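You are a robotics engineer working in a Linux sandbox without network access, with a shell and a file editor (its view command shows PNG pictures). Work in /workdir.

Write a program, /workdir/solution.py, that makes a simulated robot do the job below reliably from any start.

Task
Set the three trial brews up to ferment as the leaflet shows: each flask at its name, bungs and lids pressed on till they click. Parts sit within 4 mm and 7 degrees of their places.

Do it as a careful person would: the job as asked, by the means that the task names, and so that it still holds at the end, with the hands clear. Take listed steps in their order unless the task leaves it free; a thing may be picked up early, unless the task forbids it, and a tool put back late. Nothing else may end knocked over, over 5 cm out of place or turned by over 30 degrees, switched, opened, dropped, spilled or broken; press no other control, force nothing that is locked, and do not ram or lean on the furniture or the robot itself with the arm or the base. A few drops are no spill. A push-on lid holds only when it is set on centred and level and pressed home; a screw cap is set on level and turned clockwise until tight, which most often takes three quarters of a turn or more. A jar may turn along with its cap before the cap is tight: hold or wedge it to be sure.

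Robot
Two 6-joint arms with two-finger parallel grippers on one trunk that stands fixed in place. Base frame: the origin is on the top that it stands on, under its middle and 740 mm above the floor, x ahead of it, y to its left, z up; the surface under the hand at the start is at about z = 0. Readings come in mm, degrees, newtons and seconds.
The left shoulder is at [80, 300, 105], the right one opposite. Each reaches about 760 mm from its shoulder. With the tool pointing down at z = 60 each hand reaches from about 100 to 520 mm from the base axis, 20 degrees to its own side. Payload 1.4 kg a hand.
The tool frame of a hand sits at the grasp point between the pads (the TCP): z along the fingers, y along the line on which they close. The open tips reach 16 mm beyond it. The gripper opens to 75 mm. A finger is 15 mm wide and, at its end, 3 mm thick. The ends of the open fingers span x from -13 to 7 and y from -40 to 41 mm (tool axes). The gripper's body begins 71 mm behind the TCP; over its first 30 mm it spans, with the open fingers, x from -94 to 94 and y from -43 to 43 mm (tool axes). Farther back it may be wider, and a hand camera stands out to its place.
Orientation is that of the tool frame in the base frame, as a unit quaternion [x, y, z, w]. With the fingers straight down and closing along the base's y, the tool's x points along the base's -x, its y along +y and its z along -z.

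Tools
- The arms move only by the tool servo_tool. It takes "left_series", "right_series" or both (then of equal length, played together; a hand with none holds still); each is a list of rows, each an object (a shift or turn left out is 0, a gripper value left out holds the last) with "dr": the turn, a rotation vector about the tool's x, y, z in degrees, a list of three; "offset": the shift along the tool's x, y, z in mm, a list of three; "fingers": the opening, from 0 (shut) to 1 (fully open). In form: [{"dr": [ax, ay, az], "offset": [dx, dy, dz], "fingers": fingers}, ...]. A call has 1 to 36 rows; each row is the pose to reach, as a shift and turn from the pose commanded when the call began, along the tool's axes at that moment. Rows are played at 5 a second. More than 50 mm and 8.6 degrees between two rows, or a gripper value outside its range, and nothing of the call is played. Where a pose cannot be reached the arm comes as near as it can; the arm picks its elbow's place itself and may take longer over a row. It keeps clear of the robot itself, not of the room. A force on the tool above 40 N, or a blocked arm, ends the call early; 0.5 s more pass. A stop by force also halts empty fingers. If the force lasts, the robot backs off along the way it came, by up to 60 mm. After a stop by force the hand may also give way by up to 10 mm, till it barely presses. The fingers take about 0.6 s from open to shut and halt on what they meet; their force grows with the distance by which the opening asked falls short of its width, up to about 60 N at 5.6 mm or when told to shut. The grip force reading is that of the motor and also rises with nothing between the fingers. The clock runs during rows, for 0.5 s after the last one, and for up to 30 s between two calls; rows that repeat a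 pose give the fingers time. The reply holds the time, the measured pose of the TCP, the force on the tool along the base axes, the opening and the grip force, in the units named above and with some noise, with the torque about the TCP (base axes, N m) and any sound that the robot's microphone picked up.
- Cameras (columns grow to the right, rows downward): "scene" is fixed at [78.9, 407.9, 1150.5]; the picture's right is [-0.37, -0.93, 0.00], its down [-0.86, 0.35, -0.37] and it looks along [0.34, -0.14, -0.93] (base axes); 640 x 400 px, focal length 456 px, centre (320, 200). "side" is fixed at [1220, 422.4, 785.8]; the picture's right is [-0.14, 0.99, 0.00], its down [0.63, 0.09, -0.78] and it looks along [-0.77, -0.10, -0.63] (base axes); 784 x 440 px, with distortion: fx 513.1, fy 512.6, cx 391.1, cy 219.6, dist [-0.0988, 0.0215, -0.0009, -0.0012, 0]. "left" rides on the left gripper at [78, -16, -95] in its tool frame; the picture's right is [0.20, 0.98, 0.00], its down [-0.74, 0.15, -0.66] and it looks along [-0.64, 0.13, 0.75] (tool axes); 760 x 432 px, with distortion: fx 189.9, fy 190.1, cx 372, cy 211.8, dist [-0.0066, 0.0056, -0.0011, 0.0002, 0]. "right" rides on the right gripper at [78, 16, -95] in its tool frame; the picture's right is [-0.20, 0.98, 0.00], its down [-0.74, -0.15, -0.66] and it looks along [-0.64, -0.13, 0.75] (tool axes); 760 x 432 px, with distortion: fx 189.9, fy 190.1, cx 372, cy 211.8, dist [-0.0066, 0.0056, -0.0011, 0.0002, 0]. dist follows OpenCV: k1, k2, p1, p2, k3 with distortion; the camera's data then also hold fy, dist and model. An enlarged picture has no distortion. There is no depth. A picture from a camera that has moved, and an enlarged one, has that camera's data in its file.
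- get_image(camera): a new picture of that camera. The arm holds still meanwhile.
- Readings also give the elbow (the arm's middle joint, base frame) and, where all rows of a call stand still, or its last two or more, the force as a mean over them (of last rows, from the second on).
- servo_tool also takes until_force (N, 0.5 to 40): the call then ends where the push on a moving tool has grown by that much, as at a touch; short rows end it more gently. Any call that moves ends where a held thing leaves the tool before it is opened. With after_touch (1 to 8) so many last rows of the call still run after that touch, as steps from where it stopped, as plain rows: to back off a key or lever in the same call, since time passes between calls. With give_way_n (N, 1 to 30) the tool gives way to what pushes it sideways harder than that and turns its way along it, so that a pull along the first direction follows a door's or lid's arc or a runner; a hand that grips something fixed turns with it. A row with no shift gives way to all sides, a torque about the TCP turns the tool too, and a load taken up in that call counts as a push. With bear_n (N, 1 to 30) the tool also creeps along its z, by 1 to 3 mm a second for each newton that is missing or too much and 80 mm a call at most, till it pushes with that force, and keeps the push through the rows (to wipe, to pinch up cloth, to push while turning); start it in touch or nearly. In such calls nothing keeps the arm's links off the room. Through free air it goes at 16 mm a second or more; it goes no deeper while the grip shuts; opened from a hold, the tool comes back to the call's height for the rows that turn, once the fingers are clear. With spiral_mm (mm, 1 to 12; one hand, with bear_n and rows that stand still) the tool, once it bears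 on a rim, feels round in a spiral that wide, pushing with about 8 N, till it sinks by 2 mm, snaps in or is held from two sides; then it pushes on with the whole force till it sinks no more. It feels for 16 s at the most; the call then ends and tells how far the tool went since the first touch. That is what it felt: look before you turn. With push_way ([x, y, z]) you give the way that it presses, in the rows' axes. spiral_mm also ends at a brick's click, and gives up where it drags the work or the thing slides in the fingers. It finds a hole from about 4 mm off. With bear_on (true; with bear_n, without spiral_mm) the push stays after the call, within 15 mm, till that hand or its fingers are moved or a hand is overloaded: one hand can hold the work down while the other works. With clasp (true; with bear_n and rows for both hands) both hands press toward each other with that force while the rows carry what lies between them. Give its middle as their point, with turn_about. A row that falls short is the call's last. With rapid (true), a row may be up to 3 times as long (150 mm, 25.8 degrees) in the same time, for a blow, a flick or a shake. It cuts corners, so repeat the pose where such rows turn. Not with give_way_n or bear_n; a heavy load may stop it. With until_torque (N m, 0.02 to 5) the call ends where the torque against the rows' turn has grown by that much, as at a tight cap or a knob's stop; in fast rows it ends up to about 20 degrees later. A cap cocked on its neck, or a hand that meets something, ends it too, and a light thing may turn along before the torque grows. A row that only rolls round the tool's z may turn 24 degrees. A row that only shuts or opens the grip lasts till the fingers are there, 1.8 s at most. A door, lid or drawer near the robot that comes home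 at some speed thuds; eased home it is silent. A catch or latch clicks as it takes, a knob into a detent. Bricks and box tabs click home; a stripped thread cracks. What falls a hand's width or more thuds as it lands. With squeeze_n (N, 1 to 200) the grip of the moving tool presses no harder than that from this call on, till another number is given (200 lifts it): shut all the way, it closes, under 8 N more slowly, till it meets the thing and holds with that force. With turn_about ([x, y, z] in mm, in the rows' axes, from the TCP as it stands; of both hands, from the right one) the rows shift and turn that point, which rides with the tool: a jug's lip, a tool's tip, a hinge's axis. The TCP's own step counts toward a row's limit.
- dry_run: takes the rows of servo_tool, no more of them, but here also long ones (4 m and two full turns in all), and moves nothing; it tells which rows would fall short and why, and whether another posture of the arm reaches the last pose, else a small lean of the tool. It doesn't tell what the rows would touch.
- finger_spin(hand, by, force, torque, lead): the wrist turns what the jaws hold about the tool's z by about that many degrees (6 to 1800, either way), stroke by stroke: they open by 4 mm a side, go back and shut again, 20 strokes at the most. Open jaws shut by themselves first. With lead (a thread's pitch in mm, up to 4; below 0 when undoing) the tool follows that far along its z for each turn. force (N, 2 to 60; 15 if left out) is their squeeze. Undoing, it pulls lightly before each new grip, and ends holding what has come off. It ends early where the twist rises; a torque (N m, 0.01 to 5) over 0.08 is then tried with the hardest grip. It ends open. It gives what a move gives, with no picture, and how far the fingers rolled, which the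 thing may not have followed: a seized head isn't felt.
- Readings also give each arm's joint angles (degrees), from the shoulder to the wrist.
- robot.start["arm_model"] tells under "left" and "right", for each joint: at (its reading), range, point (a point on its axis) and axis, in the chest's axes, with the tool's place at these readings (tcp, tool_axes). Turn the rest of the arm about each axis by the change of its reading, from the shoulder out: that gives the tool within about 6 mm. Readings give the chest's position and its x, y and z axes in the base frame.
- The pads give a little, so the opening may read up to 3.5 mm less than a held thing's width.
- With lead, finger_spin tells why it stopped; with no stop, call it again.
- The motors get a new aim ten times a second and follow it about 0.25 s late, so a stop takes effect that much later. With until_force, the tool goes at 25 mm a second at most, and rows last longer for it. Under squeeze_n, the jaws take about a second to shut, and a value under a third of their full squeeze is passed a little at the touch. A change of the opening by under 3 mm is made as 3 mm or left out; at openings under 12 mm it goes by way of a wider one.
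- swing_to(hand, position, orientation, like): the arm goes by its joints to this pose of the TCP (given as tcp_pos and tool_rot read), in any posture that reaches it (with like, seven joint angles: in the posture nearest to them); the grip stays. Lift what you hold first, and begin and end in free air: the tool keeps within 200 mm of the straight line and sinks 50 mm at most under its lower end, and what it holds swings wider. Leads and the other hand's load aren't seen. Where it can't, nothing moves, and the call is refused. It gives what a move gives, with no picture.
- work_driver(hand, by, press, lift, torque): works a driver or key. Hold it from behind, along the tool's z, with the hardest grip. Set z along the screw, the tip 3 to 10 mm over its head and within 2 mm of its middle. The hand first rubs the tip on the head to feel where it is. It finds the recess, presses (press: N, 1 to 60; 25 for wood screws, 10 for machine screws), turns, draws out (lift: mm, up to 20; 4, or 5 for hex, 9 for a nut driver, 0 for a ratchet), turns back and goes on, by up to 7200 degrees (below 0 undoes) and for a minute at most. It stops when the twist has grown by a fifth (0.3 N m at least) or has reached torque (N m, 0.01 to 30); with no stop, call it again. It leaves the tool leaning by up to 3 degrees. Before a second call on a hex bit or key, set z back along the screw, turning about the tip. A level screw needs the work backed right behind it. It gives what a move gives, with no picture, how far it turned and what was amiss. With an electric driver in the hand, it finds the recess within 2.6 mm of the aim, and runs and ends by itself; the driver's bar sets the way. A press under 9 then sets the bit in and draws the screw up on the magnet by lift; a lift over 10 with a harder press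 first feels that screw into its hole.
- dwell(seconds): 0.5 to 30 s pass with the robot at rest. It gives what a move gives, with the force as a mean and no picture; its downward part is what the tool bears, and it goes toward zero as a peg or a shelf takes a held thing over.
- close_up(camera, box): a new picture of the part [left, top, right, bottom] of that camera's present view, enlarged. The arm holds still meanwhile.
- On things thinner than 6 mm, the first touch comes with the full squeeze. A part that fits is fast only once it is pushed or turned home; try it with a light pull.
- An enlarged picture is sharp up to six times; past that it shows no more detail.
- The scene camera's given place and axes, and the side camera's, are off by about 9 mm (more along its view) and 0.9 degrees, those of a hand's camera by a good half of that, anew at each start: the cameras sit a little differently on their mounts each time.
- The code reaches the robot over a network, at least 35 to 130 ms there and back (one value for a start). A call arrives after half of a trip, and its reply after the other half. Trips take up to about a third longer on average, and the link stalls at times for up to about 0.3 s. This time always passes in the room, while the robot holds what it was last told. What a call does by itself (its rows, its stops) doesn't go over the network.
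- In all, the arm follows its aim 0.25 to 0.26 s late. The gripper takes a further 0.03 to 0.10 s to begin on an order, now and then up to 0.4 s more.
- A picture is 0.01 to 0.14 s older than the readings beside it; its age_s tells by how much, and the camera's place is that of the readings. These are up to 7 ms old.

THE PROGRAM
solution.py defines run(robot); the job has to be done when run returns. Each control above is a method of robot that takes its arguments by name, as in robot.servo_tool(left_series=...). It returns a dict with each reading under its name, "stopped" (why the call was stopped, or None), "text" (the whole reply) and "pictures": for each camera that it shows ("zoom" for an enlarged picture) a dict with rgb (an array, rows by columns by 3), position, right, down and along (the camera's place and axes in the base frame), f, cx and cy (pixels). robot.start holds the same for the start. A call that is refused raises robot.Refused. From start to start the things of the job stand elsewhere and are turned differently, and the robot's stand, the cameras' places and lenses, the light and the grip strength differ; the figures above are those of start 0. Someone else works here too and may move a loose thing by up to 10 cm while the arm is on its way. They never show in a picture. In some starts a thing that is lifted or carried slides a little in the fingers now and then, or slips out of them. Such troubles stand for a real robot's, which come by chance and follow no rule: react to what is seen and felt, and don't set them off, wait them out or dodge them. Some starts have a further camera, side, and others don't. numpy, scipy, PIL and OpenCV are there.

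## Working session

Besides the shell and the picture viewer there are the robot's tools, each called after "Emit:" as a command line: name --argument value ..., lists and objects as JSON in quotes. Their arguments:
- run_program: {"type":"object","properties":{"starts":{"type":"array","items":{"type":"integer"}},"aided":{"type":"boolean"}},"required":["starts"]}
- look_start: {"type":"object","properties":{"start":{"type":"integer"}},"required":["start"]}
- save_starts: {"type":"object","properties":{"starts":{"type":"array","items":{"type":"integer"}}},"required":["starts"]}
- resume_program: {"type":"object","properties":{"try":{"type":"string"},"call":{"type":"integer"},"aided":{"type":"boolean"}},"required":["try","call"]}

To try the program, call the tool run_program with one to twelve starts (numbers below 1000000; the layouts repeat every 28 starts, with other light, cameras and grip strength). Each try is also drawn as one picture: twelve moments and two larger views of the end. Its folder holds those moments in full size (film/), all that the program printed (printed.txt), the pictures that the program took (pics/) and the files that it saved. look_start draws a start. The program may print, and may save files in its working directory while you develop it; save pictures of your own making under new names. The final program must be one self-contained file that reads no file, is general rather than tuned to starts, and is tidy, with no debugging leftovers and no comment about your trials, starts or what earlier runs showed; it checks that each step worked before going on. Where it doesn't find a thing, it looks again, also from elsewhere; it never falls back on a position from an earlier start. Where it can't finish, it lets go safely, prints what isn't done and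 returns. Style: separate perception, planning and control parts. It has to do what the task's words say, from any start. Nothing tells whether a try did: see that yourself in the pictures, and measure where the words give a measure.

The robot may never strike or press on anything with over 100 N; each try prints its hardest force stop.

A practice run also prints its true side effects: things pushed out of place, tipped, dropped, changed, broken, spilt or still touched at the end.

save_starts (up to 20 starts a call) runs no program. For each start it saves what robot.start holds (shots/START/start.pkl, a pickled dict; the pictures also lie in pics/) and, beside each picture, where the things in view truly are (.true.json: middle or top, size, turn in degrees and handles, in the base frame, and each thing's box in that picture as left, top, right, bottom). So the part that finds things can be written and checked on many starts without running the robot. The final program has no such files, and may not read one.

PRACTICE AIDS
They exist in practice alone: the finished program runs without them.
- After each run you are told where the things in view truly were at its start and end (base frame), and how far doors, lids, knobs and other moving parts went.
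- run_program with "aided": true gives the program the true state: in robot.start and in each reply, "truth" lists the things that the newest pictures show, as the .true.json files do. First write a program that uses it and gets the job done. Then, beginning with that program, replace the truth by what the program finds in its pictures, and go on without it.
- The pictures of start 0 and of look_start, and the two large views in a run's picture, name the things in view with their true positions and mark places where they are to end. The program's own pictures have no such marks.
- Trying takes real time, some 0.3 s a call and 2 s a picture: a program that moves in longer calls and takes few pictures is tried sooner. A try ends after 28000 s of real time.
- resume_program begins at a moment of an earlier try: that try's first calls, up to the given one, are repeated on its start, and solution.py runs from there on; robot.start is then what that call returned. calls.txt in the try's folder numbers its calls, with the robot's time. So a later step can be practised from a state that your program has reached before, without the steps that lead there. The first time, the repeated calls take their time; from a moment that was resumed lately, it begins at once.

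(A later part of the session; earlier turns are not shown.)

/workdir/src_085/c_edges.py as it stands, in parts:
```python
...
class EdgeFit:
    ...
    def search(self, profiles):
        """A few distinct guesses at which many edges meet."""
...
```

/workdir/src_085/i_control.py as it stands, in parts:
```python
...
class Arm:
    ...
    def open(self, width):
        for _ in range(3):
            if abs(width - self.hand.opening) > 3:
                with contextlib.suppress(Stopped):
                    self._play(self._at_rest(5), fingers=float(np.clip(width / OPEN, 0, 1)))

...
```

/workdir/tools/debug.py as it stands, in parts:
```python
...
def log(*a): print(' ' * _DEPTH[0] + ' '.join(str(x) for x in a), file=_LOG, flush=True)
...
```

View /tmp/a.png

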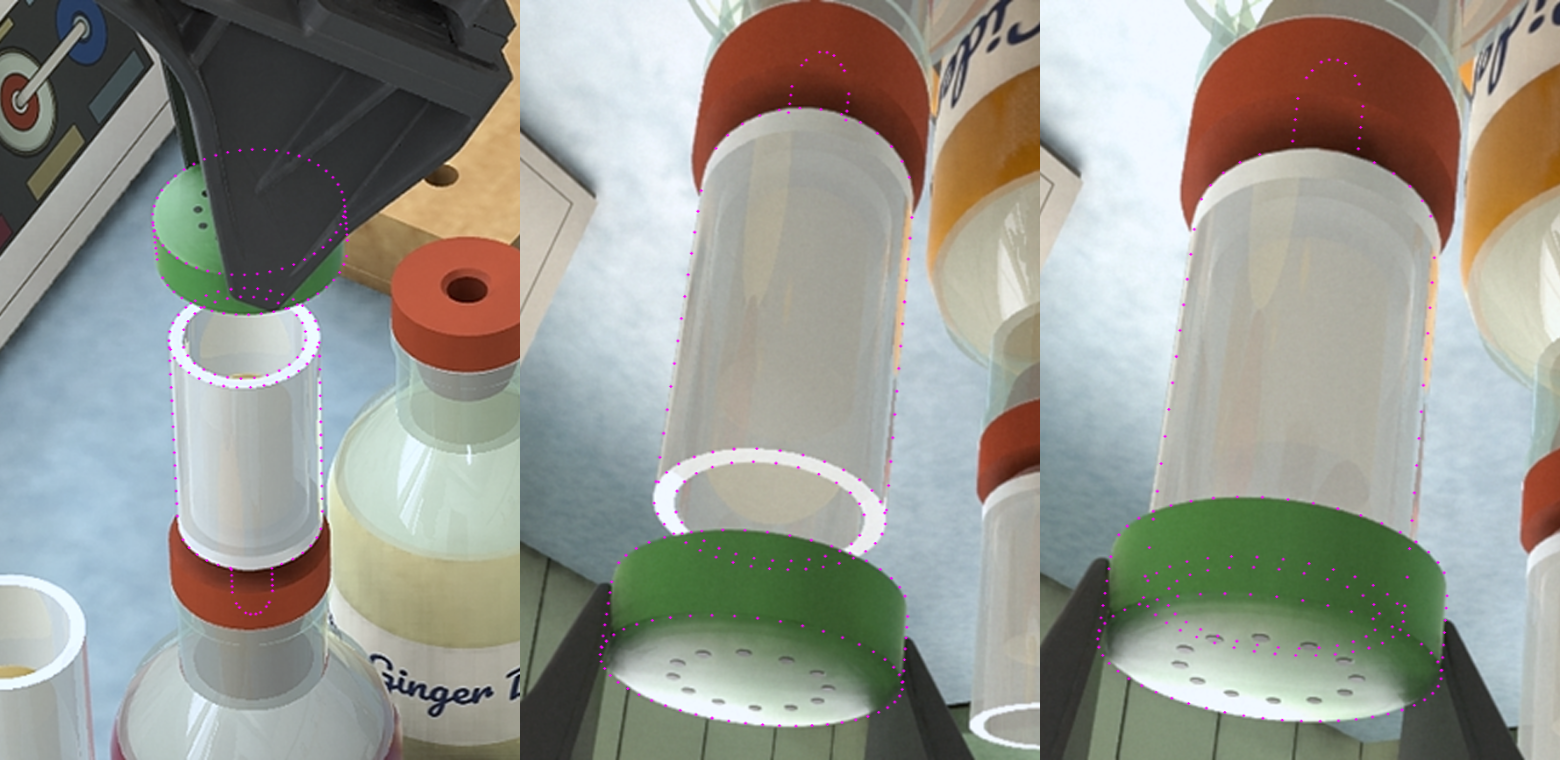

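```bash
cd /workdir; cat > /tmp/x.py <<'E'
import glob,re,collections,numpy as np
R=collections.defaultdict(list)
for f in sorted(glob.glob('runs/077*/log.txt')+glob.glob('runs/08*/log.txt')):
    L=open(f).read().split('\n')
    for i,l in enumerate(L):
        m=re.search(r'\[(\d+)\] (scene|side) .*?(\w+)( NO)? (\d+)/(\d+) (off|at) .* w ',l)
        if m:
            a,b=int(m[5]),int(m[6]); n=0
            for k in L[i+1:]:
                if '_let_go' in k: break
                n+='_lower' in k
            prev=[k for k in L[max(i-6,0):i] if re.search(r'\] (left|right) .*'+m[3],k)]
            R[m[3]].append((b-a,a,b,n,f[5:-8],m[1],m[2],bool(m[4])))
for k,v in R.items():
    far=[x for x in v if x[0]>=8 and not x[-1]]; near=[x for x in v if x[0]<8]
    print(k,len(v),'far',len(far),'lowers near %.2f far %.2f'%(np.mean([x[3] for x in near]),np.mean([x[3] for x in far]) if far else 0))
    print('   ',[(x[1],x[2],x[3],x[4][9:]) for x in sorted(far)])
E
python3 /tmp/x.py
```

```text
stand 213 far 0 lowers near 1.00 far 0.00
    []
water 67 far 1 lowers near 1.00 far 1.00
    [(63, 80, 1, '143')]
ginger 133 far 5 lowers near 1.09 far 1.00
    [(60, 68, 1, '102'), (73, 81, 1, '246'), (44, 55, 1, '55'), (46, 62, 1, '237'), (49, 67, 1, '55')]
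plum 158 far 10 lowers near 1.06 far 1.00
    [(85, 95, 1, '214'), (60, 72, 1, '89'), (63, 82, 1, '113'), (44, 69, 1, '89'), (46, 73, 1, '103'), (64, 91, 1, '246'), (29, 58, 1, '214'), (54, 88, 1, '210'), (18, 57, 1, '210'), (56, 95, 1, '201')]
cider 112 far 14 lowers near 1.09 far 1.00
    [(66, 74, 1, '223'), (51, 60, 1, '150'), (58, 67, 1, '214'), (47, 58, 1, '206'), (65, 76, 1, '206'), (86, 97, 1, '214'), (68, 82, 1, '233'), (46, 63, 1, '103'), (49, 66, 1, '234'), (51, 69, 1, '233'), (39, 64, 1, '234'), (49, 77, 1, '213'), (22, 60, 1, '213'), (28, 67, 1, '206')]
bung 218 far 6 lowers near 1.40 far 1.00
    [(82, 92, 1, '236'), (37, 49, 1, '89'), (78, 95, 1, '210'), (51, 70, 1, '223'), (54, 77, 1, '223'), (33, 81, 1, '113')]
cup 153 far 2 lowers near 1.03 far 1.00
    [(62, 77, 1, '207'), (64, 92, 1, '105')]
float 134 far 3 lowers near 1.02 far 1.00
    [(39, 52, 1, '143'), (73, 94, 1, '138'), (31, 81, 1, '234')]
lid 134 far 24 lowers near 1.05 far 2.88
    [(67, 75, 2, '89'), (70, 78, 1, '113'), (70, 78, 1, '55'), (72, 80, 3, '143'), (57, 66, 1, '222'), (64, 73, 3, '166'), (65, 74, 1, '215'), (66, 75, 1, '55'), (70, 79, 1, '251'), (72, 81, 1, '134'), (59, 69, 1, '27'), (61, 71, 1, '207'), (61, 71, 1, '230'), (73, 83, 7, '238'), (74, 84, 19, '238'), (68, 79, 1, '238'), (65, 77, 1, '134'), (71, 83, 13, '238'), (62, 75, 1, '214'), (76, 89, 1, '210'), (61, 76, 3, '101'), (50, 66, 1, '225'), (61, 81, 1, '101'), (55, 82, 3, '243')]
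holder 18 far 0 lowers near 1.00 far 0.00
    []
tube 113 far 14 lowers near 1.01 far 1.36
    [(66, 74, 1, '220'), (74, 83, 1, '143'), (70, 80, 3, '214'), (65, 76, 1, '105'), (75, 86, 1, '110'), (54, 67, 1, '225'), (46, 70, 1, '200'), (33, 58, 1, '158'), (57, 83, 1, '215'), (36, 66, 2, '214'), (40, 70, 3, '214'), (48, 87, 1, '217'), (22, 64, 1, '214'), (26, 81, 1, '213')]
```

```bash
cd /workdir && wc -l src/* && cat src/e_eyes.py
```

```text
   226 src/a_base.py
   412 src/b_shapes.py
   197 src/c_edges.py
   229 src/d_world.py
   254 src/e_eyes.py
   272 src/f_find.py
   234 src/g_plan.py
   323 src/h_grips.py
   201 src/i_control.py
   373 src/j_handle.py
   209 src/k_task.py
  2930 total
# ======================================================================================
# PERCEPTION: taking pictures and reading things from them
# ======================================================================================

class Camera(Body):
    """A fixed camera, or one that rides on a hand."""

    def __init__(self, name, data, hand):
        self.lens = Picture(data)
        self.balance = np.ones(3)
        carrier = np.eye(4) if hand is None else hand.kinematics.forward(hand.read)
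        super().__init__(name, inverse(carrier) @ self.lens.pose, hand)

    def sees(self, points):
        return self.lens.contains(apply(inverse(self.pose), points))

    def box_round(self, points, margin):
        """The part of the view that holds these points, with a margin in mm; None if it has none of them."""
        points = apply(inverse(self.pose), points)
        points = points[points[:, 2] > 15]
        if not self.lens.contains(points).any():
            return None
        pixels, pad = self.lens.project(points), margin * self.lens.focal / points[:, 2:]
        low, high = np.maximum((pixels - pad).min(0), 0), np.minimum((pixels + pad).max(0), self.lens.size)
        half = np.maximum(high - low, self.lens.size / 6) / 2
        middle = np.clip((low + high) / 2, half, self.lens.size - half)
        return [int(v) for v in (*(middle - half), *(middle + half))]


class Group:
    """Several bodies as one shape, in the axes of the first."""

    def __init__(self, bodies, hidden):
        self.bodies, self.hidden = bodies, hidden
        self.poses = [inverse(bodies[0].pose) @ body.pose for body in bodies]

    def outline(self, eye):
        parts = []
        for body, pose in zip(self.bodies, self.poses):
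            part = body.shape.outline(apply(inverse(pose), eye))
            part = part.pick(part.seen & ~self.hidden(body, apply(body.pose, part.points)))
            parts.append(Outline(apply(pose, part.points), part.tangents @ pose[:3, :3].T,
                                 part.inward @ pose[:3, :3].T, part.inner, part.outer, True))
        return Outline.join(parts)


class Eyes:
    """Takes pictures and feeds what they show into the world's filter."""

    GOOD = 0.42          # the share of a thing's edges that must be found
    PLAIN = 0.75         # the same for a sighting that counts, roughly, even where it doesn't agree well
    # The same for a thing that is just where it is expected.
    ENOUGH = {"bung": 0.46, "float": 0.48, "lid": 0.35, "tube": 0.36, **dict.fromkeys(VESSELS, 0.32)}

    def __init__(self, link, world):
        self.link, self.world = link, world
        self.rng = np.random.default_rng(0)
        self.cameras = {}
        for name in link.start["pictures"]:
            hand, data = world.hands.get(name), link.call("get_image", camera=name)["pictures"][name]
            doubt = spread((3, 3, 6), 0.5) if hand else spread((6, 6, 12), 0.8)
            self.cameras[name] = world.add(Camera(name, data, hand), doubt)
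        self.fixed = [camera for camera in self.cameras.values() if camera.parent is None]
        self.overhead = min(self.fixed, key=lambda camera: camera.pose[2, 2])

    def take(self, camera, box=None):
        if box is None:
            data = self.link.call("get_image", camera=camera.kind)["pictures"][camera.kind]
        else:
            data = self.link.call("close_up", camera=camera.kind, box=box)["pictures"]["zoom"]
        return Picture(data, camera.balance)

    # ---------------------------------------------------------------- what hides what

    def robot_parts(self, camera):
        """The robot as hulls and balls, less what lies round this camera."""
        hulls, balls = list(MAST), []
        for hand in self.world.hands.values():
            pose = hand.pose
            hulls += [hull.moved(pose) for hull in finger_hulls(hand.opening) + [GRIPPER_BODY]]
            hulls += foot_hulls(hand.kinematics)
            balls.append(hand.balls(hand.posture))
            if camera.parent is not hand:
                own = camera_balls(hand.kinematics)
                balls.append(np.c_[apply(pose, own[:, :3]), own[:, 3]])
        return hulls, np.concatenate(balls)

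    def hidden_test(self, camera, ignore=()):
        """A function that tells which points of a body the camera can't see for other things."""
        eye = camera.pose[:3, 3]
        robot_hulls, balls = self.robot_parts(camera)
        things = {thing: thing.hulls() for thing in self.world.things if thing not in ignore}
        margin = 0.5 if camera.parent else 3.0

        def hidden(body, points):
            length = np.linalg.norm(points - eye, axis=1)
            rays = (points - eye) / length[:, None]
            along = np.clip(rays @ (balls[:, :3] - eye).T, 0, length[:, None])
            out = (np.linalg.norm(eye + along[..., None] * rays[:, None] - balls[:, :3], axis=2) < balls[:, 3]).any(1)
            for hull in robot_hulls:
                out |= hull.hides(points, eye, margin)
            floor = points[:, 2].min(initial=eye[2]) + 2.5
            for thing, hulls in things.items():
                touching = body is not None and (thing is body.parent or thing.parent is body)
                for hull in hulls:
                    if thing is not body and hull.corners[:, 2].max() > floor:
                        out |= hull.hides(points, eye, -0.3 if touching else 1.0)
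            return out

        return hidden

    def in_view(self, camera, body, ignore=()):
        """The share of a body's edges that the camera would see now."""
        outline = body.shape.outline(apply(inverse(body.pose), camera.pose[:3, 3]))
        points = apply(body.pose, outline.points[outline.seen])
        return np.mean(camera.sees(points) & ~self.hidden_test(camera, ignore)(body, points)) if len(points) else 0

    # ---------------------------------------------------------------- measuring

    def sight(self, camera, picture, body, shape=None, slack=spread(0.4, 0.4)):
        """Fits a body to a picture, without believing it yet."""
        expected, _ = self.world.relation(body, camera)
        covariance = self.world.doubt(body, camera) + np.diag(slack ** 2)
        test, pose = self.hidden_test(camera), camera.pose

        def hidden(points):
            return np.zeros(len(points), bool) if shape else test(body, apply(pose, points))

        fits = [EdgeFit(picture, looks, expected, covariance, hidden, self.rng).best()
                for looks in ([shape] if shape else body.looks)]
        return max(filter(None, fits), key=lambda fit: fit.quality, default=None)

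    def believe(self, camera, body, sighting, floor=None):
        """Takes a sighting in, with the errors that a picture has beyond its noise."""
        middle = np.zeros(3) if body.shape is None else body.shape.middle
        ray = apply(inverse(sighting.pose), np.zeros(3)) - middle
        errors = np.diag((spread(0.15, 0.35) if floor is None else floor) ** 2)
        errors[:3, :3] += np.outer(ray, ray) * 0.003 ** 2
        about_middle = adjoint(frame(middle))
        errors = about_middle @ errors @ about_middle.T
        information = np.linalg.solve(np.eye(6) + sighting.information @ errors, sighting.information)
        return self.world.observe(body, camera, sighting.pose, information, sighting.twist, limit=6.5)

    def measure(self, camera, picture, body):
        """Measures a body where it is thought to be, if it shows plainly."""
        sighting = self.sight(camera, picture, body)
        return sighting is not None and sighting.quality > 0.5 and self.believe(camera, body, sighting)

    def track(self, camera, picture, body):
        """Measures a body that may have shifted a little since it was last seen."""
        near = self.sight(camera, picture, body)
        far = self.sight(camera, picture, body, slack=np.maximum(body.slack, spread(2.5, 1)))
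        known, enough = near.quality if near else 0, self.ENOUGH.get(body.kind, self.GOOD)
        best = far.quality if far else 0
        if body.held and body.parent is camera.parent and known < min(max(best - 0.08, 0.45), 0.6):
            if self._find_slid(camera, body, max(known + 0.08, best + 0.04, enough, self.GOOD)):
                return True
        if known > max(enough, best - 0.08) and self.believe(camera, body, near):
            return True
        if best < max(enough, self.GOOD):
            return False
        self.world.loosen(body, body.slack)
        if camera.parent is not None and not body.held:
            self.world.shake(camera.parent)
        return self.believe(camera, body, far) or (best > self.PLAIN and self.believe(camera, body, far, spread(1, 2)))

    def _find_slid(self, camera, body, least):
        """Looks whether a held thing has slid down between the pads, or swung about the line on which they close."""
        was, tool = body.local, body.parent.pose
        guesses = [frame(-depth * tool[2, :3] * (1, 0, 1), turn(1, angle * DEG)) @ was
                   for depth in (0, 8, 16, 24) for angle in (-14, 0, 14)]
        corners = np.concatenate([apply(tool @ guess, body.shape.corners) for guess in guesses])
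        picture, fits = self.close_up(camera, [body], corners), []
        for body.local in guesses:
            fits.append(self.sight(camera, picture, body, slack=spread(3, 5)))
        body.local, best = was, max(filter(None, fits), key=lambda fit: fit.quality, default=None)
        if best is None or best.quality < least:
            return False
        self.world.reset(body, camera.local @ best.pose, body.parent, body.slack)
        return self.believe(camera, body, best)

    def close_up(self, camera, bodies, points=None):
        """A picture that just holds these bodies, or these points on them."""
        if points is None:
            points = np.concatenate([apply(body.pose, body.shape.corners) for body in bodies])
        doubt = max(np.sqrt(np.diag(self.world.doubt(body, camera))[:3].max()) for body in bodies)
        box = camera.box_round(points, 5 + 2.5 * doubt)
        return None if box is None else self.take(camera, box)

    def look(self, camera, bodies):
        """Measures in one close-up those of the bodies that are in view; gives those that were seen."""
        bodies = [body for body in bodies if self.in_view(camera, body) > 0.15]
        picture = self.close_up(camera, bodies) if bodies else None
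        return [body for body in bodies if picture is not None and self.track(camera, picture, body)]

    def look_round(self, camera, picture):
        """Measures the things that stand in the camera's whole view, which calibrates it and its arm."""
        eye = camera.pose[:3, 3]
        near = [thing for thing in self.world.things if thing.kind != "leaflet" and not thing.held
                and thing.shape.size / np.linalg.norm(apply(thing.pose, thing.shape.middle) - eye) > 0.1
                and self.in_view(camera, thing) > 0.3]
        near.sort(key=lambda thing: -thing.shape.size)
        if near and np.diag(self.world.doubt(near[0], camera))[3:].max() > DEG ** 2:
            sighting = self.sight(camera, picture, near[0], Group(near, self.hidden_test(camera)))
            if sighting is None or sighting.quality < 0.35:
                return []
            self.believe(camera, near[0], sighting, spread(3, 0.7))
        return [thing for thing in near if self.measure(camera, picture, thing)]

    def sees_float(self, camera, cup):
        """Whether a float shows in a cup's mouth; None if the camera can't look in."""
        if not self.look(camera, [cup]):
            return None
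        eye, top = apply(inverse(cup.pose), camera.pose[:3, 3]), FLOAT_SEAT[2] + SHAPES["float"].height
        points = np.vstack([ring(2, top), ring(5, top)])
        at_rim = points + (eye - points) * (cup.shape.height - top) / (eye[2] - top)
        points = apply(cup.pose, points[np.hypot(at_rim[:, 0], at_rim[:, 1]) < 12])
        lids = [thing for thing in self.world.things if thing.parent is cup]
        points = points[~self.hidden_test(camera, lids)(cup, points)]
        if len(points) < 5:
            return None
        picture = self.close_up(camera, [cup])
        colours = picture.colours(picture.project(apply(inverse(camera.pose), points))[None])
        return bool(likeness(colours, MATERIAL_INDEX["yellow"]).mean() > 0.4)

    # ---------------------------------------------------------------- setting the cameras up

    def balance_colours(self, camera, picture):
        """Takes out the camera's colour cast, judging by the bench between the robot's feet and ahead."""
        points = self.rng.uniform((60, -350, 0), (560, 500, 0), (4000, 3))
        points = points[camera.sees(points)]
        points = points[~self.hidden_test(camera)(None, points)] if self.world.things else points
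        if len(points) < 50:
            return
        colours = picture.colours(picture.project(apply(inverse(camera.pose), points))[None])[0]
        bench = np.array(MATERIALS["table"][0], float)
        miss = np.linalg.norm(chroma(colours) - chroma(bench), axis=1)
        colour = np.median(colours[miss <= np.percentile(miss, 40)], axis=0)
        for _ in range(3):
            colour = np.median(colours[np.linalg.norm(chroma(colours) - chroma(colour), axis=1) < 0.04], axis=0)
        gain, most = bench / colour, 1.05 if camera.parent else 1.33          # from low down, the bench may glare
        camera.balance = camera.balance * np.clip(gain / gain.mean(), 1 / most, most)

    def find_fingers(self, camera):
        """Measures how a hand camera sits, from the open fingers in its picture."""
        hand, shape = camera.parent, open_fingers_shape()
        picture = self.take(camera, camera.box_round(apply(hand.pose, shape.corners), 10))
        expected, _ = self.world.relation(hand, camera)
        sighting = EdgeFit(picture, shape, expected, self.world.doubt(hand, camera),
                           lambda points: np.zeros(len(points), bool), self.rng).best()
        if sighting is not None and sighting.quality > 0.55:
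            self.believe(camera, hand, sighting, spread(0.5, 0.8))
```

```bash
cd /workdir && cat src/j_handle.py; cat tools/build.sh; cat /tmp/rep.py; cat /tmp/q.py
```

```text
# ======================================================================================
# CONTROL: taking, placing and pressing, guided by the cameras
# ======================================================================================

class Lost(Failure):
    """A thing isn't where it was thought to be."""

    def __init__(self, thing):
        super().__init__(f"the {thing.kind} isn't where it was")
        self.thing = thing


class Handler:
    """Handles things with one arm."""

    # Pushes, as shares of the force that clicks, with twists in degrees: to get a thing in, and home.
    EASING = [(0.3, 0), (0.4, 4), (0.45, -4)]
    PRESSING = [(0.4, 0), (0.7, 0), (0.95, 0), (1, 5), (1.05, -5), (1.1, 6), (1.1, -6),
                (0.4, 0), (0.9, 0), (1.1, 6), (1.15, -6), (1.18, 7)]
    SETTLING = [(2, 0), (5, 2), (8, -2), (11, 0)]          # the same in N, for what only has to slide down
    AIMS = (0, 1.5, -1.5, 0, 3, -3)
    # How much farther than its opening the hand's camera sees a thing that is truly centred.
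    SEEN_FARTHER = {"bung": -1.0, "lid": 1.2, "tube": 1.6}

    def __init__(self, arm, finder, planner):
        self.arm, self.finder, self.planner = arm, finder, planner
        self.eyes, self.world, self.hand = finder.eyes, arm.world, arm.hand
        self.camera = self.eyes.cameras[arm.side]
        self.refuge = None          # while the hand is among things: a pose in free air straight behind it
        self.origin = None          # the seat that the held thing came from
        self.clicks = 0             # how many had been heard when it was taken

    @property
    def load(self):
        return self.world.carried(self.hand)

    @property
    def clicked(self):
        """Whether there has been a click since the last thing was taken."""
        return self.arm.link.clicks > self.clicks

    # ---------------------------------------------------------------- looking

    def look_about(self, camera):
        """Calibrates by the things in view, and sees to it that none of them has been moved."""
        picture = self.eyes.take(camera)
        seen = self.eyes.look_round(camera, picture)
        for thing in self.finder.strayed(camera, picture):
            if thing not in seen and not self.eyes.look(camera, [thing]):
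                was = thing.pose
                if self.finder.find_again(thing, self.eyes.overhead) and np.abs(thing.pose - was)[:2, 3].max() > 8:
                    raise Failure(f"the {thing.kind} has been moved")

    def watch(self, *bodies):
        """Measures bodies with the hand's camera, or else with another."""
        unseen = self._unseen(bodies)
        if unseen:
            raise Lost(unseen[0])

    def _watch_at(self, seat, thing):
        """Measures a thing and its seat. A second base of the seat may be hidden."""
        for body in self._unseen([*seat.bases, thing]):
            if body in (seat.base, thing):
                raise Lost(body)

    def _unseen(self, bodies):
        for camera in (self.camera, *self.eyes.fixed):
            seen = self.eyes.look(camera, bodies)
            bodies = [body for body in bodies if body not in seen]
        return bodies

    # ---------------------------------------------------------------- through the air

    def withdraw(self):
        """Goes back to free air."""
        refuge, self.refuge = self.refuge, None
        if refuge is not None:
            self.arm.bias = np.zeros(6)
            try:
                self.arm.glide(refuge)
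            except Failure:
                self.arm.back_off((refuge - self.hand.pose)[:3, 3], 0.15)
        self.arm.synchronise()

    def _router(self):
        load = None if self.load is None else apply(self.load.local, self.load.shape.skin)
        sway = 0 if self.load is not None and self.load.kind in VESSELS else 25 * DEG
        return Router(Clearance(self.world, self.hand, self.hand.opening, load=load), self.eyes.rng, sway)

    def travel(self, goal, short=0):
        """Goes through free air to a goal, or stops short of it by so many steps."""
        self.withdraw()
        router = self._router()
        corners = router.way(self.hand.pose, goal)
        stances = np.concatenate([router.line(a, b, 8)[1:] for a, b in itertools.pairwise(corners)])
        if len(stances) > 1.5 * short:
            self.arm.follow(router.poses(stances[:len(stances) - short]), 0.7 if router.sway else 0.45)

    def approach(self, goal):
        """Goes to where a function says, asking it again after a look from near by."""
        self.look_about(self.eyes.overhead)
        self.travel(goal(), short=10)
        self.look_about(self.camera)
        if self.load is not None:
            self.watch(self.load)
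        self.travel(goal())
        self.look_about(self.camera)

    def park(self, bearing):
        """Draws the hand in, high up, as near to a bearing (counted outwards) as there is room."""
        self.withdraw()
        router = self._router()
        spots, lean = [(220, 310), (320, 330), (400, 330), (400, 260), (130, 340)], (42 * DEG, 0)
        if self.load is not None:
            spots, lean = [(460, 230), (460, 290), (460, 350), *spots[3::-1]], tool_angles(self.hand.pose)[1:]
        stances = np.array([(self.hand.kinematics.sign * (bearing + change * DEG), *spot, 0, *lean)
                            for change in sorted(range(-120, 121, 10), key=abs) for spot in spots])
        poses = router.poses(stances)
        gaps, room = router.clearance.judge(poses)
        free = poses[(gaps > 30) & (room > 4 * DEG)]
        distances = np.linalg.norm((free - self.hand.pose)[:, :3, 3], axis=1)
        for index in dict.fromkeys([0, distances.argmin()] if len(free) else []):
            with contextlib.suppress(Failure):
                return self.travel(free[index]) if distances[index] > 25 else None
        raise Failure("there is no room to park the arm")

    # ---------------------------------------------------------------- taking

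    def take(self, thing, grip, seat):
        """Grips a thing, and lifts it unless it is on the seat that it is to go to."""
        hold = HOLDS[thing.kind]
        self.withdraw()
        self.arm.open(hold.opening)
        self.approach(lambda: shifted(grip.at(thing.pose), grip.away))
        self.watch(thing)
        self.refuge = self.hand.pose
        self.arm.glide(shifted(grip.at(thing.pose), 0.35 * grip.away))
        for allowed in (2, 2, 2.5, 3, 4):
            goal = grip.at(thing.pose)
            self.arm.come_in(goal, shifted(goal, 0.25 * grip.away))
            self.watch(thing)
            if np.linalg.norm((grip.at(thing.pose) - self.hand.pose)[:3, 3]) < allowed:
                self._grasp(thing, hold)
                return None if self._is_on(seat) else self._lift(grip)
        raise Failure(f"the hand doesn't get to the {thing.kind}")

    def _grasp(self, thing, hold):
        self.origin, self.clicks = present_seat(thing), self.arm.link.clicks
        self.arm.shut(hold.squeeze)
        self.world.attach(thing, self.hand)
        self.world.loosen(thing, spread((1.5, 1.5, 0.7), (1, 1, 3)))
        if not self.has_hold() or self._unseen([thing]):
            self.world.attach(thing, self.origin.base)
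            self.arm.open(hold.opening)
            raise Lost(thing)
        self.arm.push = hold.weight * UP
        self.refuge = shifted(self.hand.pose, (self.origin.hover + 15) * UP)

    def _is_on(self, seat):
        return self.clicked or seat.holds(self.load)

    def _lift(self, grip):
        """Draws the held thing out of its seat in steps, keeping it centred, till it is seen to be clear."""
        thing, seat, self.arm.bias = self.load, self.origin, np.zeros(6)
        for height in [*np.arange(16, seat.mouth, 16), seat.hover, seat.hover + 10, seat.hover + 25]:
            self.arm.glide(grip.over(seat, height))
            self.eyes.look(self.camera, seat.bases)
            self.watch(thing)
            if seat.height(thing) > seat.hover - 8:
                self.refuge = None
                return
        raise Failure(f"the {thing.kind} doesn't come out")

    def has_hold(self):
        width = HOLDS[self.load.kind].width
        return 0.7 * width - 3 < self.hand.opening < width + 4

    # ---------------------------------------------------------------- placing

    def put(self, seat):
        """Sets the held thing on a seat and lets go."""
        thing = self.load
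        grips = self.planner.leaving(self.hand, thing, seat)
        try:
            if grips.score.max() < 0:
                raise Failure(f"the {thing.kind} can't be set down as it is held")
            aimed = seat if self._is_on(seat) else self._enter(seat, grips.best(thing))
            way = self._fasten(aimed, grips.sweep(thing)) if seat.press else 0
            if thing.kind == "bung" and self.clicked:
                self._wring(seat, grips, way)
        except Failure:
            if not self.clicked:
                raise
        self._let_go(seat, grips.nearest(thing, self.hand.pose))

    def confirm(self, thing, seat):
        """Draws the hand back, and makes sure that a thing sits on its seat, unless it has dropped out of sight."""
        self.withdraw()
        if not seat.drop:
            self._watch_at(seat, thing)
            for camera in self.eyes.fixed:
                if not seat.holds(thing):
                    self.eyes.look(camera, [*seat.bases, thing])
            if not seat.holds(thing) or (seat.press and not self.clicked):
                raise Failure(f"the {thing.kind} doesn't sit as it should")
            self.world.settle(thing, seat)

    def _enter(self, seat, grip):
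        """Gets the thing into its opening, trying nearer and farther, which a camera tells worst. Gives the aim."""
        thing, ahead = self.load, turn(2, grip.heading)[:, 0]
        self.approach(lambda: grip.over(seat, seat.hover + 4))
        for camera in self.eyes.fixed:
            self.eyes.look(camera, [*seat.bases, thing])
        for shift in self.AIMS:
            aimed = seat.aimed((shift + self.SEEN_FARTHER.get(thing.kind, 0)) * ahead)
            self._watch_at(seat, thing)
            self._align(aimed, grip, seat.mouth, 14.0)
            self.refuge = grip.over(seat, seat.hover + 4)
            if self._lower(aimed, grip):
                return aimed
            self._relieve()
            self.withdraw()
        raise Failure(f"the {thing.kind} catches on the way in")

    def _align(self, seat, grip, mouth, margin):
        """Brings those of the thing's tips that aren't in yet to rest just above their openings."""
        thing = self.load
        for allowed in (0.7, 0.7, 0.8, 0.9, 1.1, 1.3, 1.6, 2.0):
            height = mouth + margin
            self.arm.come_in(grip.over(seat, height), grip.over(seat, height + 10))
            self._watch_at(seat, thing)
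            margin = min(6 + abs(seat.height(thing) - height), 14)
            misses = (seat.offsets(thing) - seat.course(height))[seat.mouths <= mouth, :2]
            if margin < 8.5 and np.linalg.norm(misses, axis=1).max() < allowed + seat.leeway:
                return
        raise Failure(f"the {thing.kind} doesn't come to rest over its place")

    def _descend(self, seat, grip, bottom):
        """Goes down in steps; tells whether the thing kept up, and upright."""
        thing = self.load
        top = seat.height(thing)
        for height in np.linspace(top, bottom, int(abs(top - bottom) / 12) + 2)[1:]:
            self.arm.glide(grip.over(seat, height), 0.08)
            self.eyes.look(self.camera, [*seat.bases, thing])
            if seat.height(thing) > max(height + 5, seat.mouths.min() - 3) or tilt_of(thing.pose) > 9 * DEG:
                return False
        return True

    def _centre(self, seat, grip):
        """Lowers a thing that is to be dropped anew, till it hangs right over its place."""
        for allowed in (1.3, 1.5, 2.0):
            if np.linalg.norm(seat.offsets(self.load)[0, :2]) < allowed:
                return
            self.arm.glide(grip.over(seat, seat.hover))
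            self._align(seat, grip, seat.mouth, 8.0)
            self._descend(seat, grip, seat.rest)

    def _lower(self, seat, grip):
        """Tells whether the thing went in."""
        thing = self.load
        for mouth in seat.mouths[seat.mouths < seat.mouth]:
            if not self._descend(seat, grip, mouth + 16):
                return False
            self._align(seat, grip, mouth, 7.0)
        if not self._descend(seat, grip, seat.rest):
            return False
        if seat.drop:
            self._centre(seat, grip)
        if seat.press:
            return any(self._push(seat, grip, share * seat.press, twist) or seat.height(thing) < 0.6 * seat.mouth
                       for share, twist in self.EASING)
        for force, twist in self.SETTLING * (not seat.rest):
            self._push(seat, grip, force, twist)
            if seat.height(thing) < (1.5 if seat.base else 4):
                break
        return abs(seat.height(thing) - seat.rest) < 5

    def _push(self, seat, grip, force, twist):
        """Presses on the thing, keeping it centred and level. Tells whether it has clicked."""
        thing, self.arm.bias = self.load, np.zeros(6)
        with contextlib.suppress(Stopped):
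            self.arm.press(force, grip.over(seat, max(seat.height(thing), 0), twist * DEG))
        self.eyes.look(self.camera, [*seat.bases, thing])
        return self.clicked

    def _fasten(self, seat, grips):
        """Presses till it clicks. A thing may not take hold as it is turned, so each of the grips is tried.

        Gives the way that it was turned last: 1, -1, or 0 if not at all.
        """
        thing, tried, way = self.load, [], 0
        for grip in grips:
            if tried and not self.clicked:
                way = int(np.sign(wrap(grip.heading - tried[-1])))
                self._swivel(seat, grip, 2.5)
            for share, twist in self.PRESSING * (grip.heading not in tried):
                if self.clicked or self._push(seat, grip, share * seat.press, twist):
                    return way
                if seat.height(thing) < 1.5 and share >= seat.sure:
                    break
            tried.append(grip.heading)
        return way

    def _swivel(self, seat, grip, lift):
        """Turns to another grip without pressing."""
        self._relieve()
        self.arm.glide(grip.over(seat, seat.height(self.load) + lift), 0.25)
        self.refuge = grip.over(seat, seat.hover + 4)
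        self.eyes.look(self.camera, [*seat.bases, self.load])

    def _wring(self, seat, grips, way):
        """A bung may click with one side only. Turned on under a load that keeps its flask still, it comes home."""
        pair = grips.span(self.load, self.hand.pose)
        for count, sense in enumerate((way or 1) * np.array([1, -1, -1, 1])):
            if (count or not way) and np.linalg.norm(seat.offsets(self.load)[0, :2]) < 1.1:
                return
            start, end = pair[::sense]
            self._swivel(seat, start, 0)
            for twist in np.linspace(0, np.degrees(wrap(end.heading - start.heading)), 4):
                self._push(seat, start, 0.9 * seat.press, twist)

    def _relieve(self):
        if self.arm.push[2] < 0:
            self.arm.bear(0, rows=4)

    def _let_go(self, seat, grip):
        thing = self.load
        if not seat.drop:
            with contextlib.suppress(Stopped):
                self.arm.bear(0, rows=5)
        self.arm.open(HOLDS[thing.kind].opening)
        self.world.attach(thing, seat.base)
        place = seat.local if seat.drop else shifted(thing.local, -seat.height(thing) * UP)
        self.world.reset(thing, place, seat.base, spread(2, 2))
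        self.refuge = shifted(self.hand.pose, grip.away)

    def put_aside(self):
        """Sets a held thing back into what it came from, or else on the bench."""
        thing = self.load
        if thing is None:
            return None
        seats = [*self.planner.bench_seats(thing, [self.hand])[:20], self.origin]
        for seat in sorted(seats, key=lambda seat: seat.base is None):
            if self.planner.leaving(self.hand, thing, seat).score.max() >= 0:
                self.put(seat)
                return self.confirm(thing, seat)
        raise Failure(f"there is no place to set the {thing.kind} down")

    def set_down(self):
        """As a last resort, lowers a held thing onto whatever is below it, and lets go."""
        thing = self.load
        if thing is None:
            return
        clearance = self._router().clearance
        depths = np.arange(0, self.hand.pose[2, 3], 2)
        gaps, _ = clearance.judge(shifted(self.hand.pose, -depths[:, None] * UP))
        with contextlib.suppress(Failure):
            self.arm.glide(shifted(self.hand.pose, -depths[np.argmax(gaps <= 0)] * UP))
            self.arm.bear(0)
        self.arm.open(HOLDS[thing.kind].opening)
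        self.world.attach(thing, None)
        self.refuge = self.hand.pose @ frame(-50 * UP)

    def notice_drop(self):
        """If the fingers have lost what they held, it is taken to be on the bench below; gives it."""
        thing = self.load
        if thing is None or self.has_hold():
            return None
        self.world.reset(thing, upright(thing.pose[:3, 3] * (1, 1, 0)), None, Finder.ON_BENCH)
        self.arm.push = np.zeros(3)
        return thing


#!/bin/bash
# build.sh final | build.sh STOP [RESUME [extra.py]]
cd /workdir
cat src/[a-y]_*.py > solution.py
if [ "$1" != final ]; then
  printf '\nSTOP=%s; RESUME="%s"; EXTRA=None\n' "${1:-None}" "$2" >> solution.py
  cat tools/debug.py $3 >> solution.py
fi
python3 -m py_compile solution.py
exec(open('tools/dev.py').read())
import re
class Replay:
    """feeds the logged pictures and postures of a try through the present perception"""
    def __init__(s,run,ck,side='left'):
        s.run=run; s.J=checkpoint(f'{run}/ck_{ck}.pkl'); s.W=s.J.world; s.E=s.J.eyes; s.hand=s.W.hands[side]; s.n=ck
        s.M={m['n']:m for m in pickle.load(open(run+'/moves.pkl','rb'))}; s.F=pic_files(run); s.L={}
        for l in open(run+'/log.txt'):
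            m=re.match(r' *\[(\d+)\] (.*)',l)
            if m: s.L.setdefault(int(m[1]),[]).append(m[2])
        s.E.take=lambda camera,box=None: s.pic(camera)
    def pic(s,camera): return Picture(load(s.F[s.n][:-5]+'.png'),camera.balance)
    def go(s,upto,things,show=None):
        while s.n<upto:
            s.n+=1
            if s.n in s.M:
                m=s.M[s.n]; h=s.W.hands[m['side']]; h.command=m['cmds'][-1]; s.W.set_posture(h,m['read'])
            for l in s.L.get(s.n,[]):
                w=l.split()
                if w[0]=='shut':
                    s.hand.opening=float(w[1]); t=min((t for t in things.values()),key=lambda t:np.linalg.norm(t.pose[:3,3]-s.hand.pose[:3,3])); s.W.attach(t,s.hand); s.W.loosen(t,spread((1.5,1.5,.7),(1,1,3)))
                elif w[0] in('press','bear'): s.W.shake(s.hand)
                elif w[0]=='round': c=s.E.cameras[w[1]]; s.E.look_round(c,s.pic(c))
                elif w[0] in s.E.cameras:
                    c=s.E.cameras[w[0]]; p=s.pic(c); bs=[things[k] for k in re.findall(r'([a-z]+)(?: NO)? [\d-]+/',l) if k in things]
                    r=[s.E.track(c,p,b) for b in bs]
                    if show: show(s,c,p,bs,r,l)
exec(open('/tmp/rep.py').read())
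R=Replay('runs/087_start238',615); J=R.J
lid=min(R.W.all('lid'),key=lambda t:np.linalg.norm(t.pose[:2,3]-(125,93))); cup=J.placed['cup','plum']; seat=lid_seat(cup); R.hand.opening=68.6
ims={}
def show(s,c,p,bs,r,l):
    print(s.n,c.kind,r,'lid',lid.local[:3,3],'cup',cup.local[:3,3],np.degrees(cup.pose[:2,2]),'off',seat.offsets(lid)[0],np.degrees(lid.pose[:2,2]))
    ims[s.n]=draw(p,[(b.shape,inverse(c.pose)@b.pose,(255,0,255)) for b in (lid,cup)],2)
R.go(649,{'lid':lid,'cup':cup},show)
pickle.dump(ims,open('/tmp/ims.pkl','wb'))
def crop(i,box): h,w=i.shape[:2]; return cv2.resize(i[int(box[1]*h):int(box[3]*h),int(box[0]*w):int(box[2]*w)],(520,760))
grid([crop(ims[n],(.33,.0,.72,1)) for n in (636,639,643)],3,'/tmp/a.png')
```

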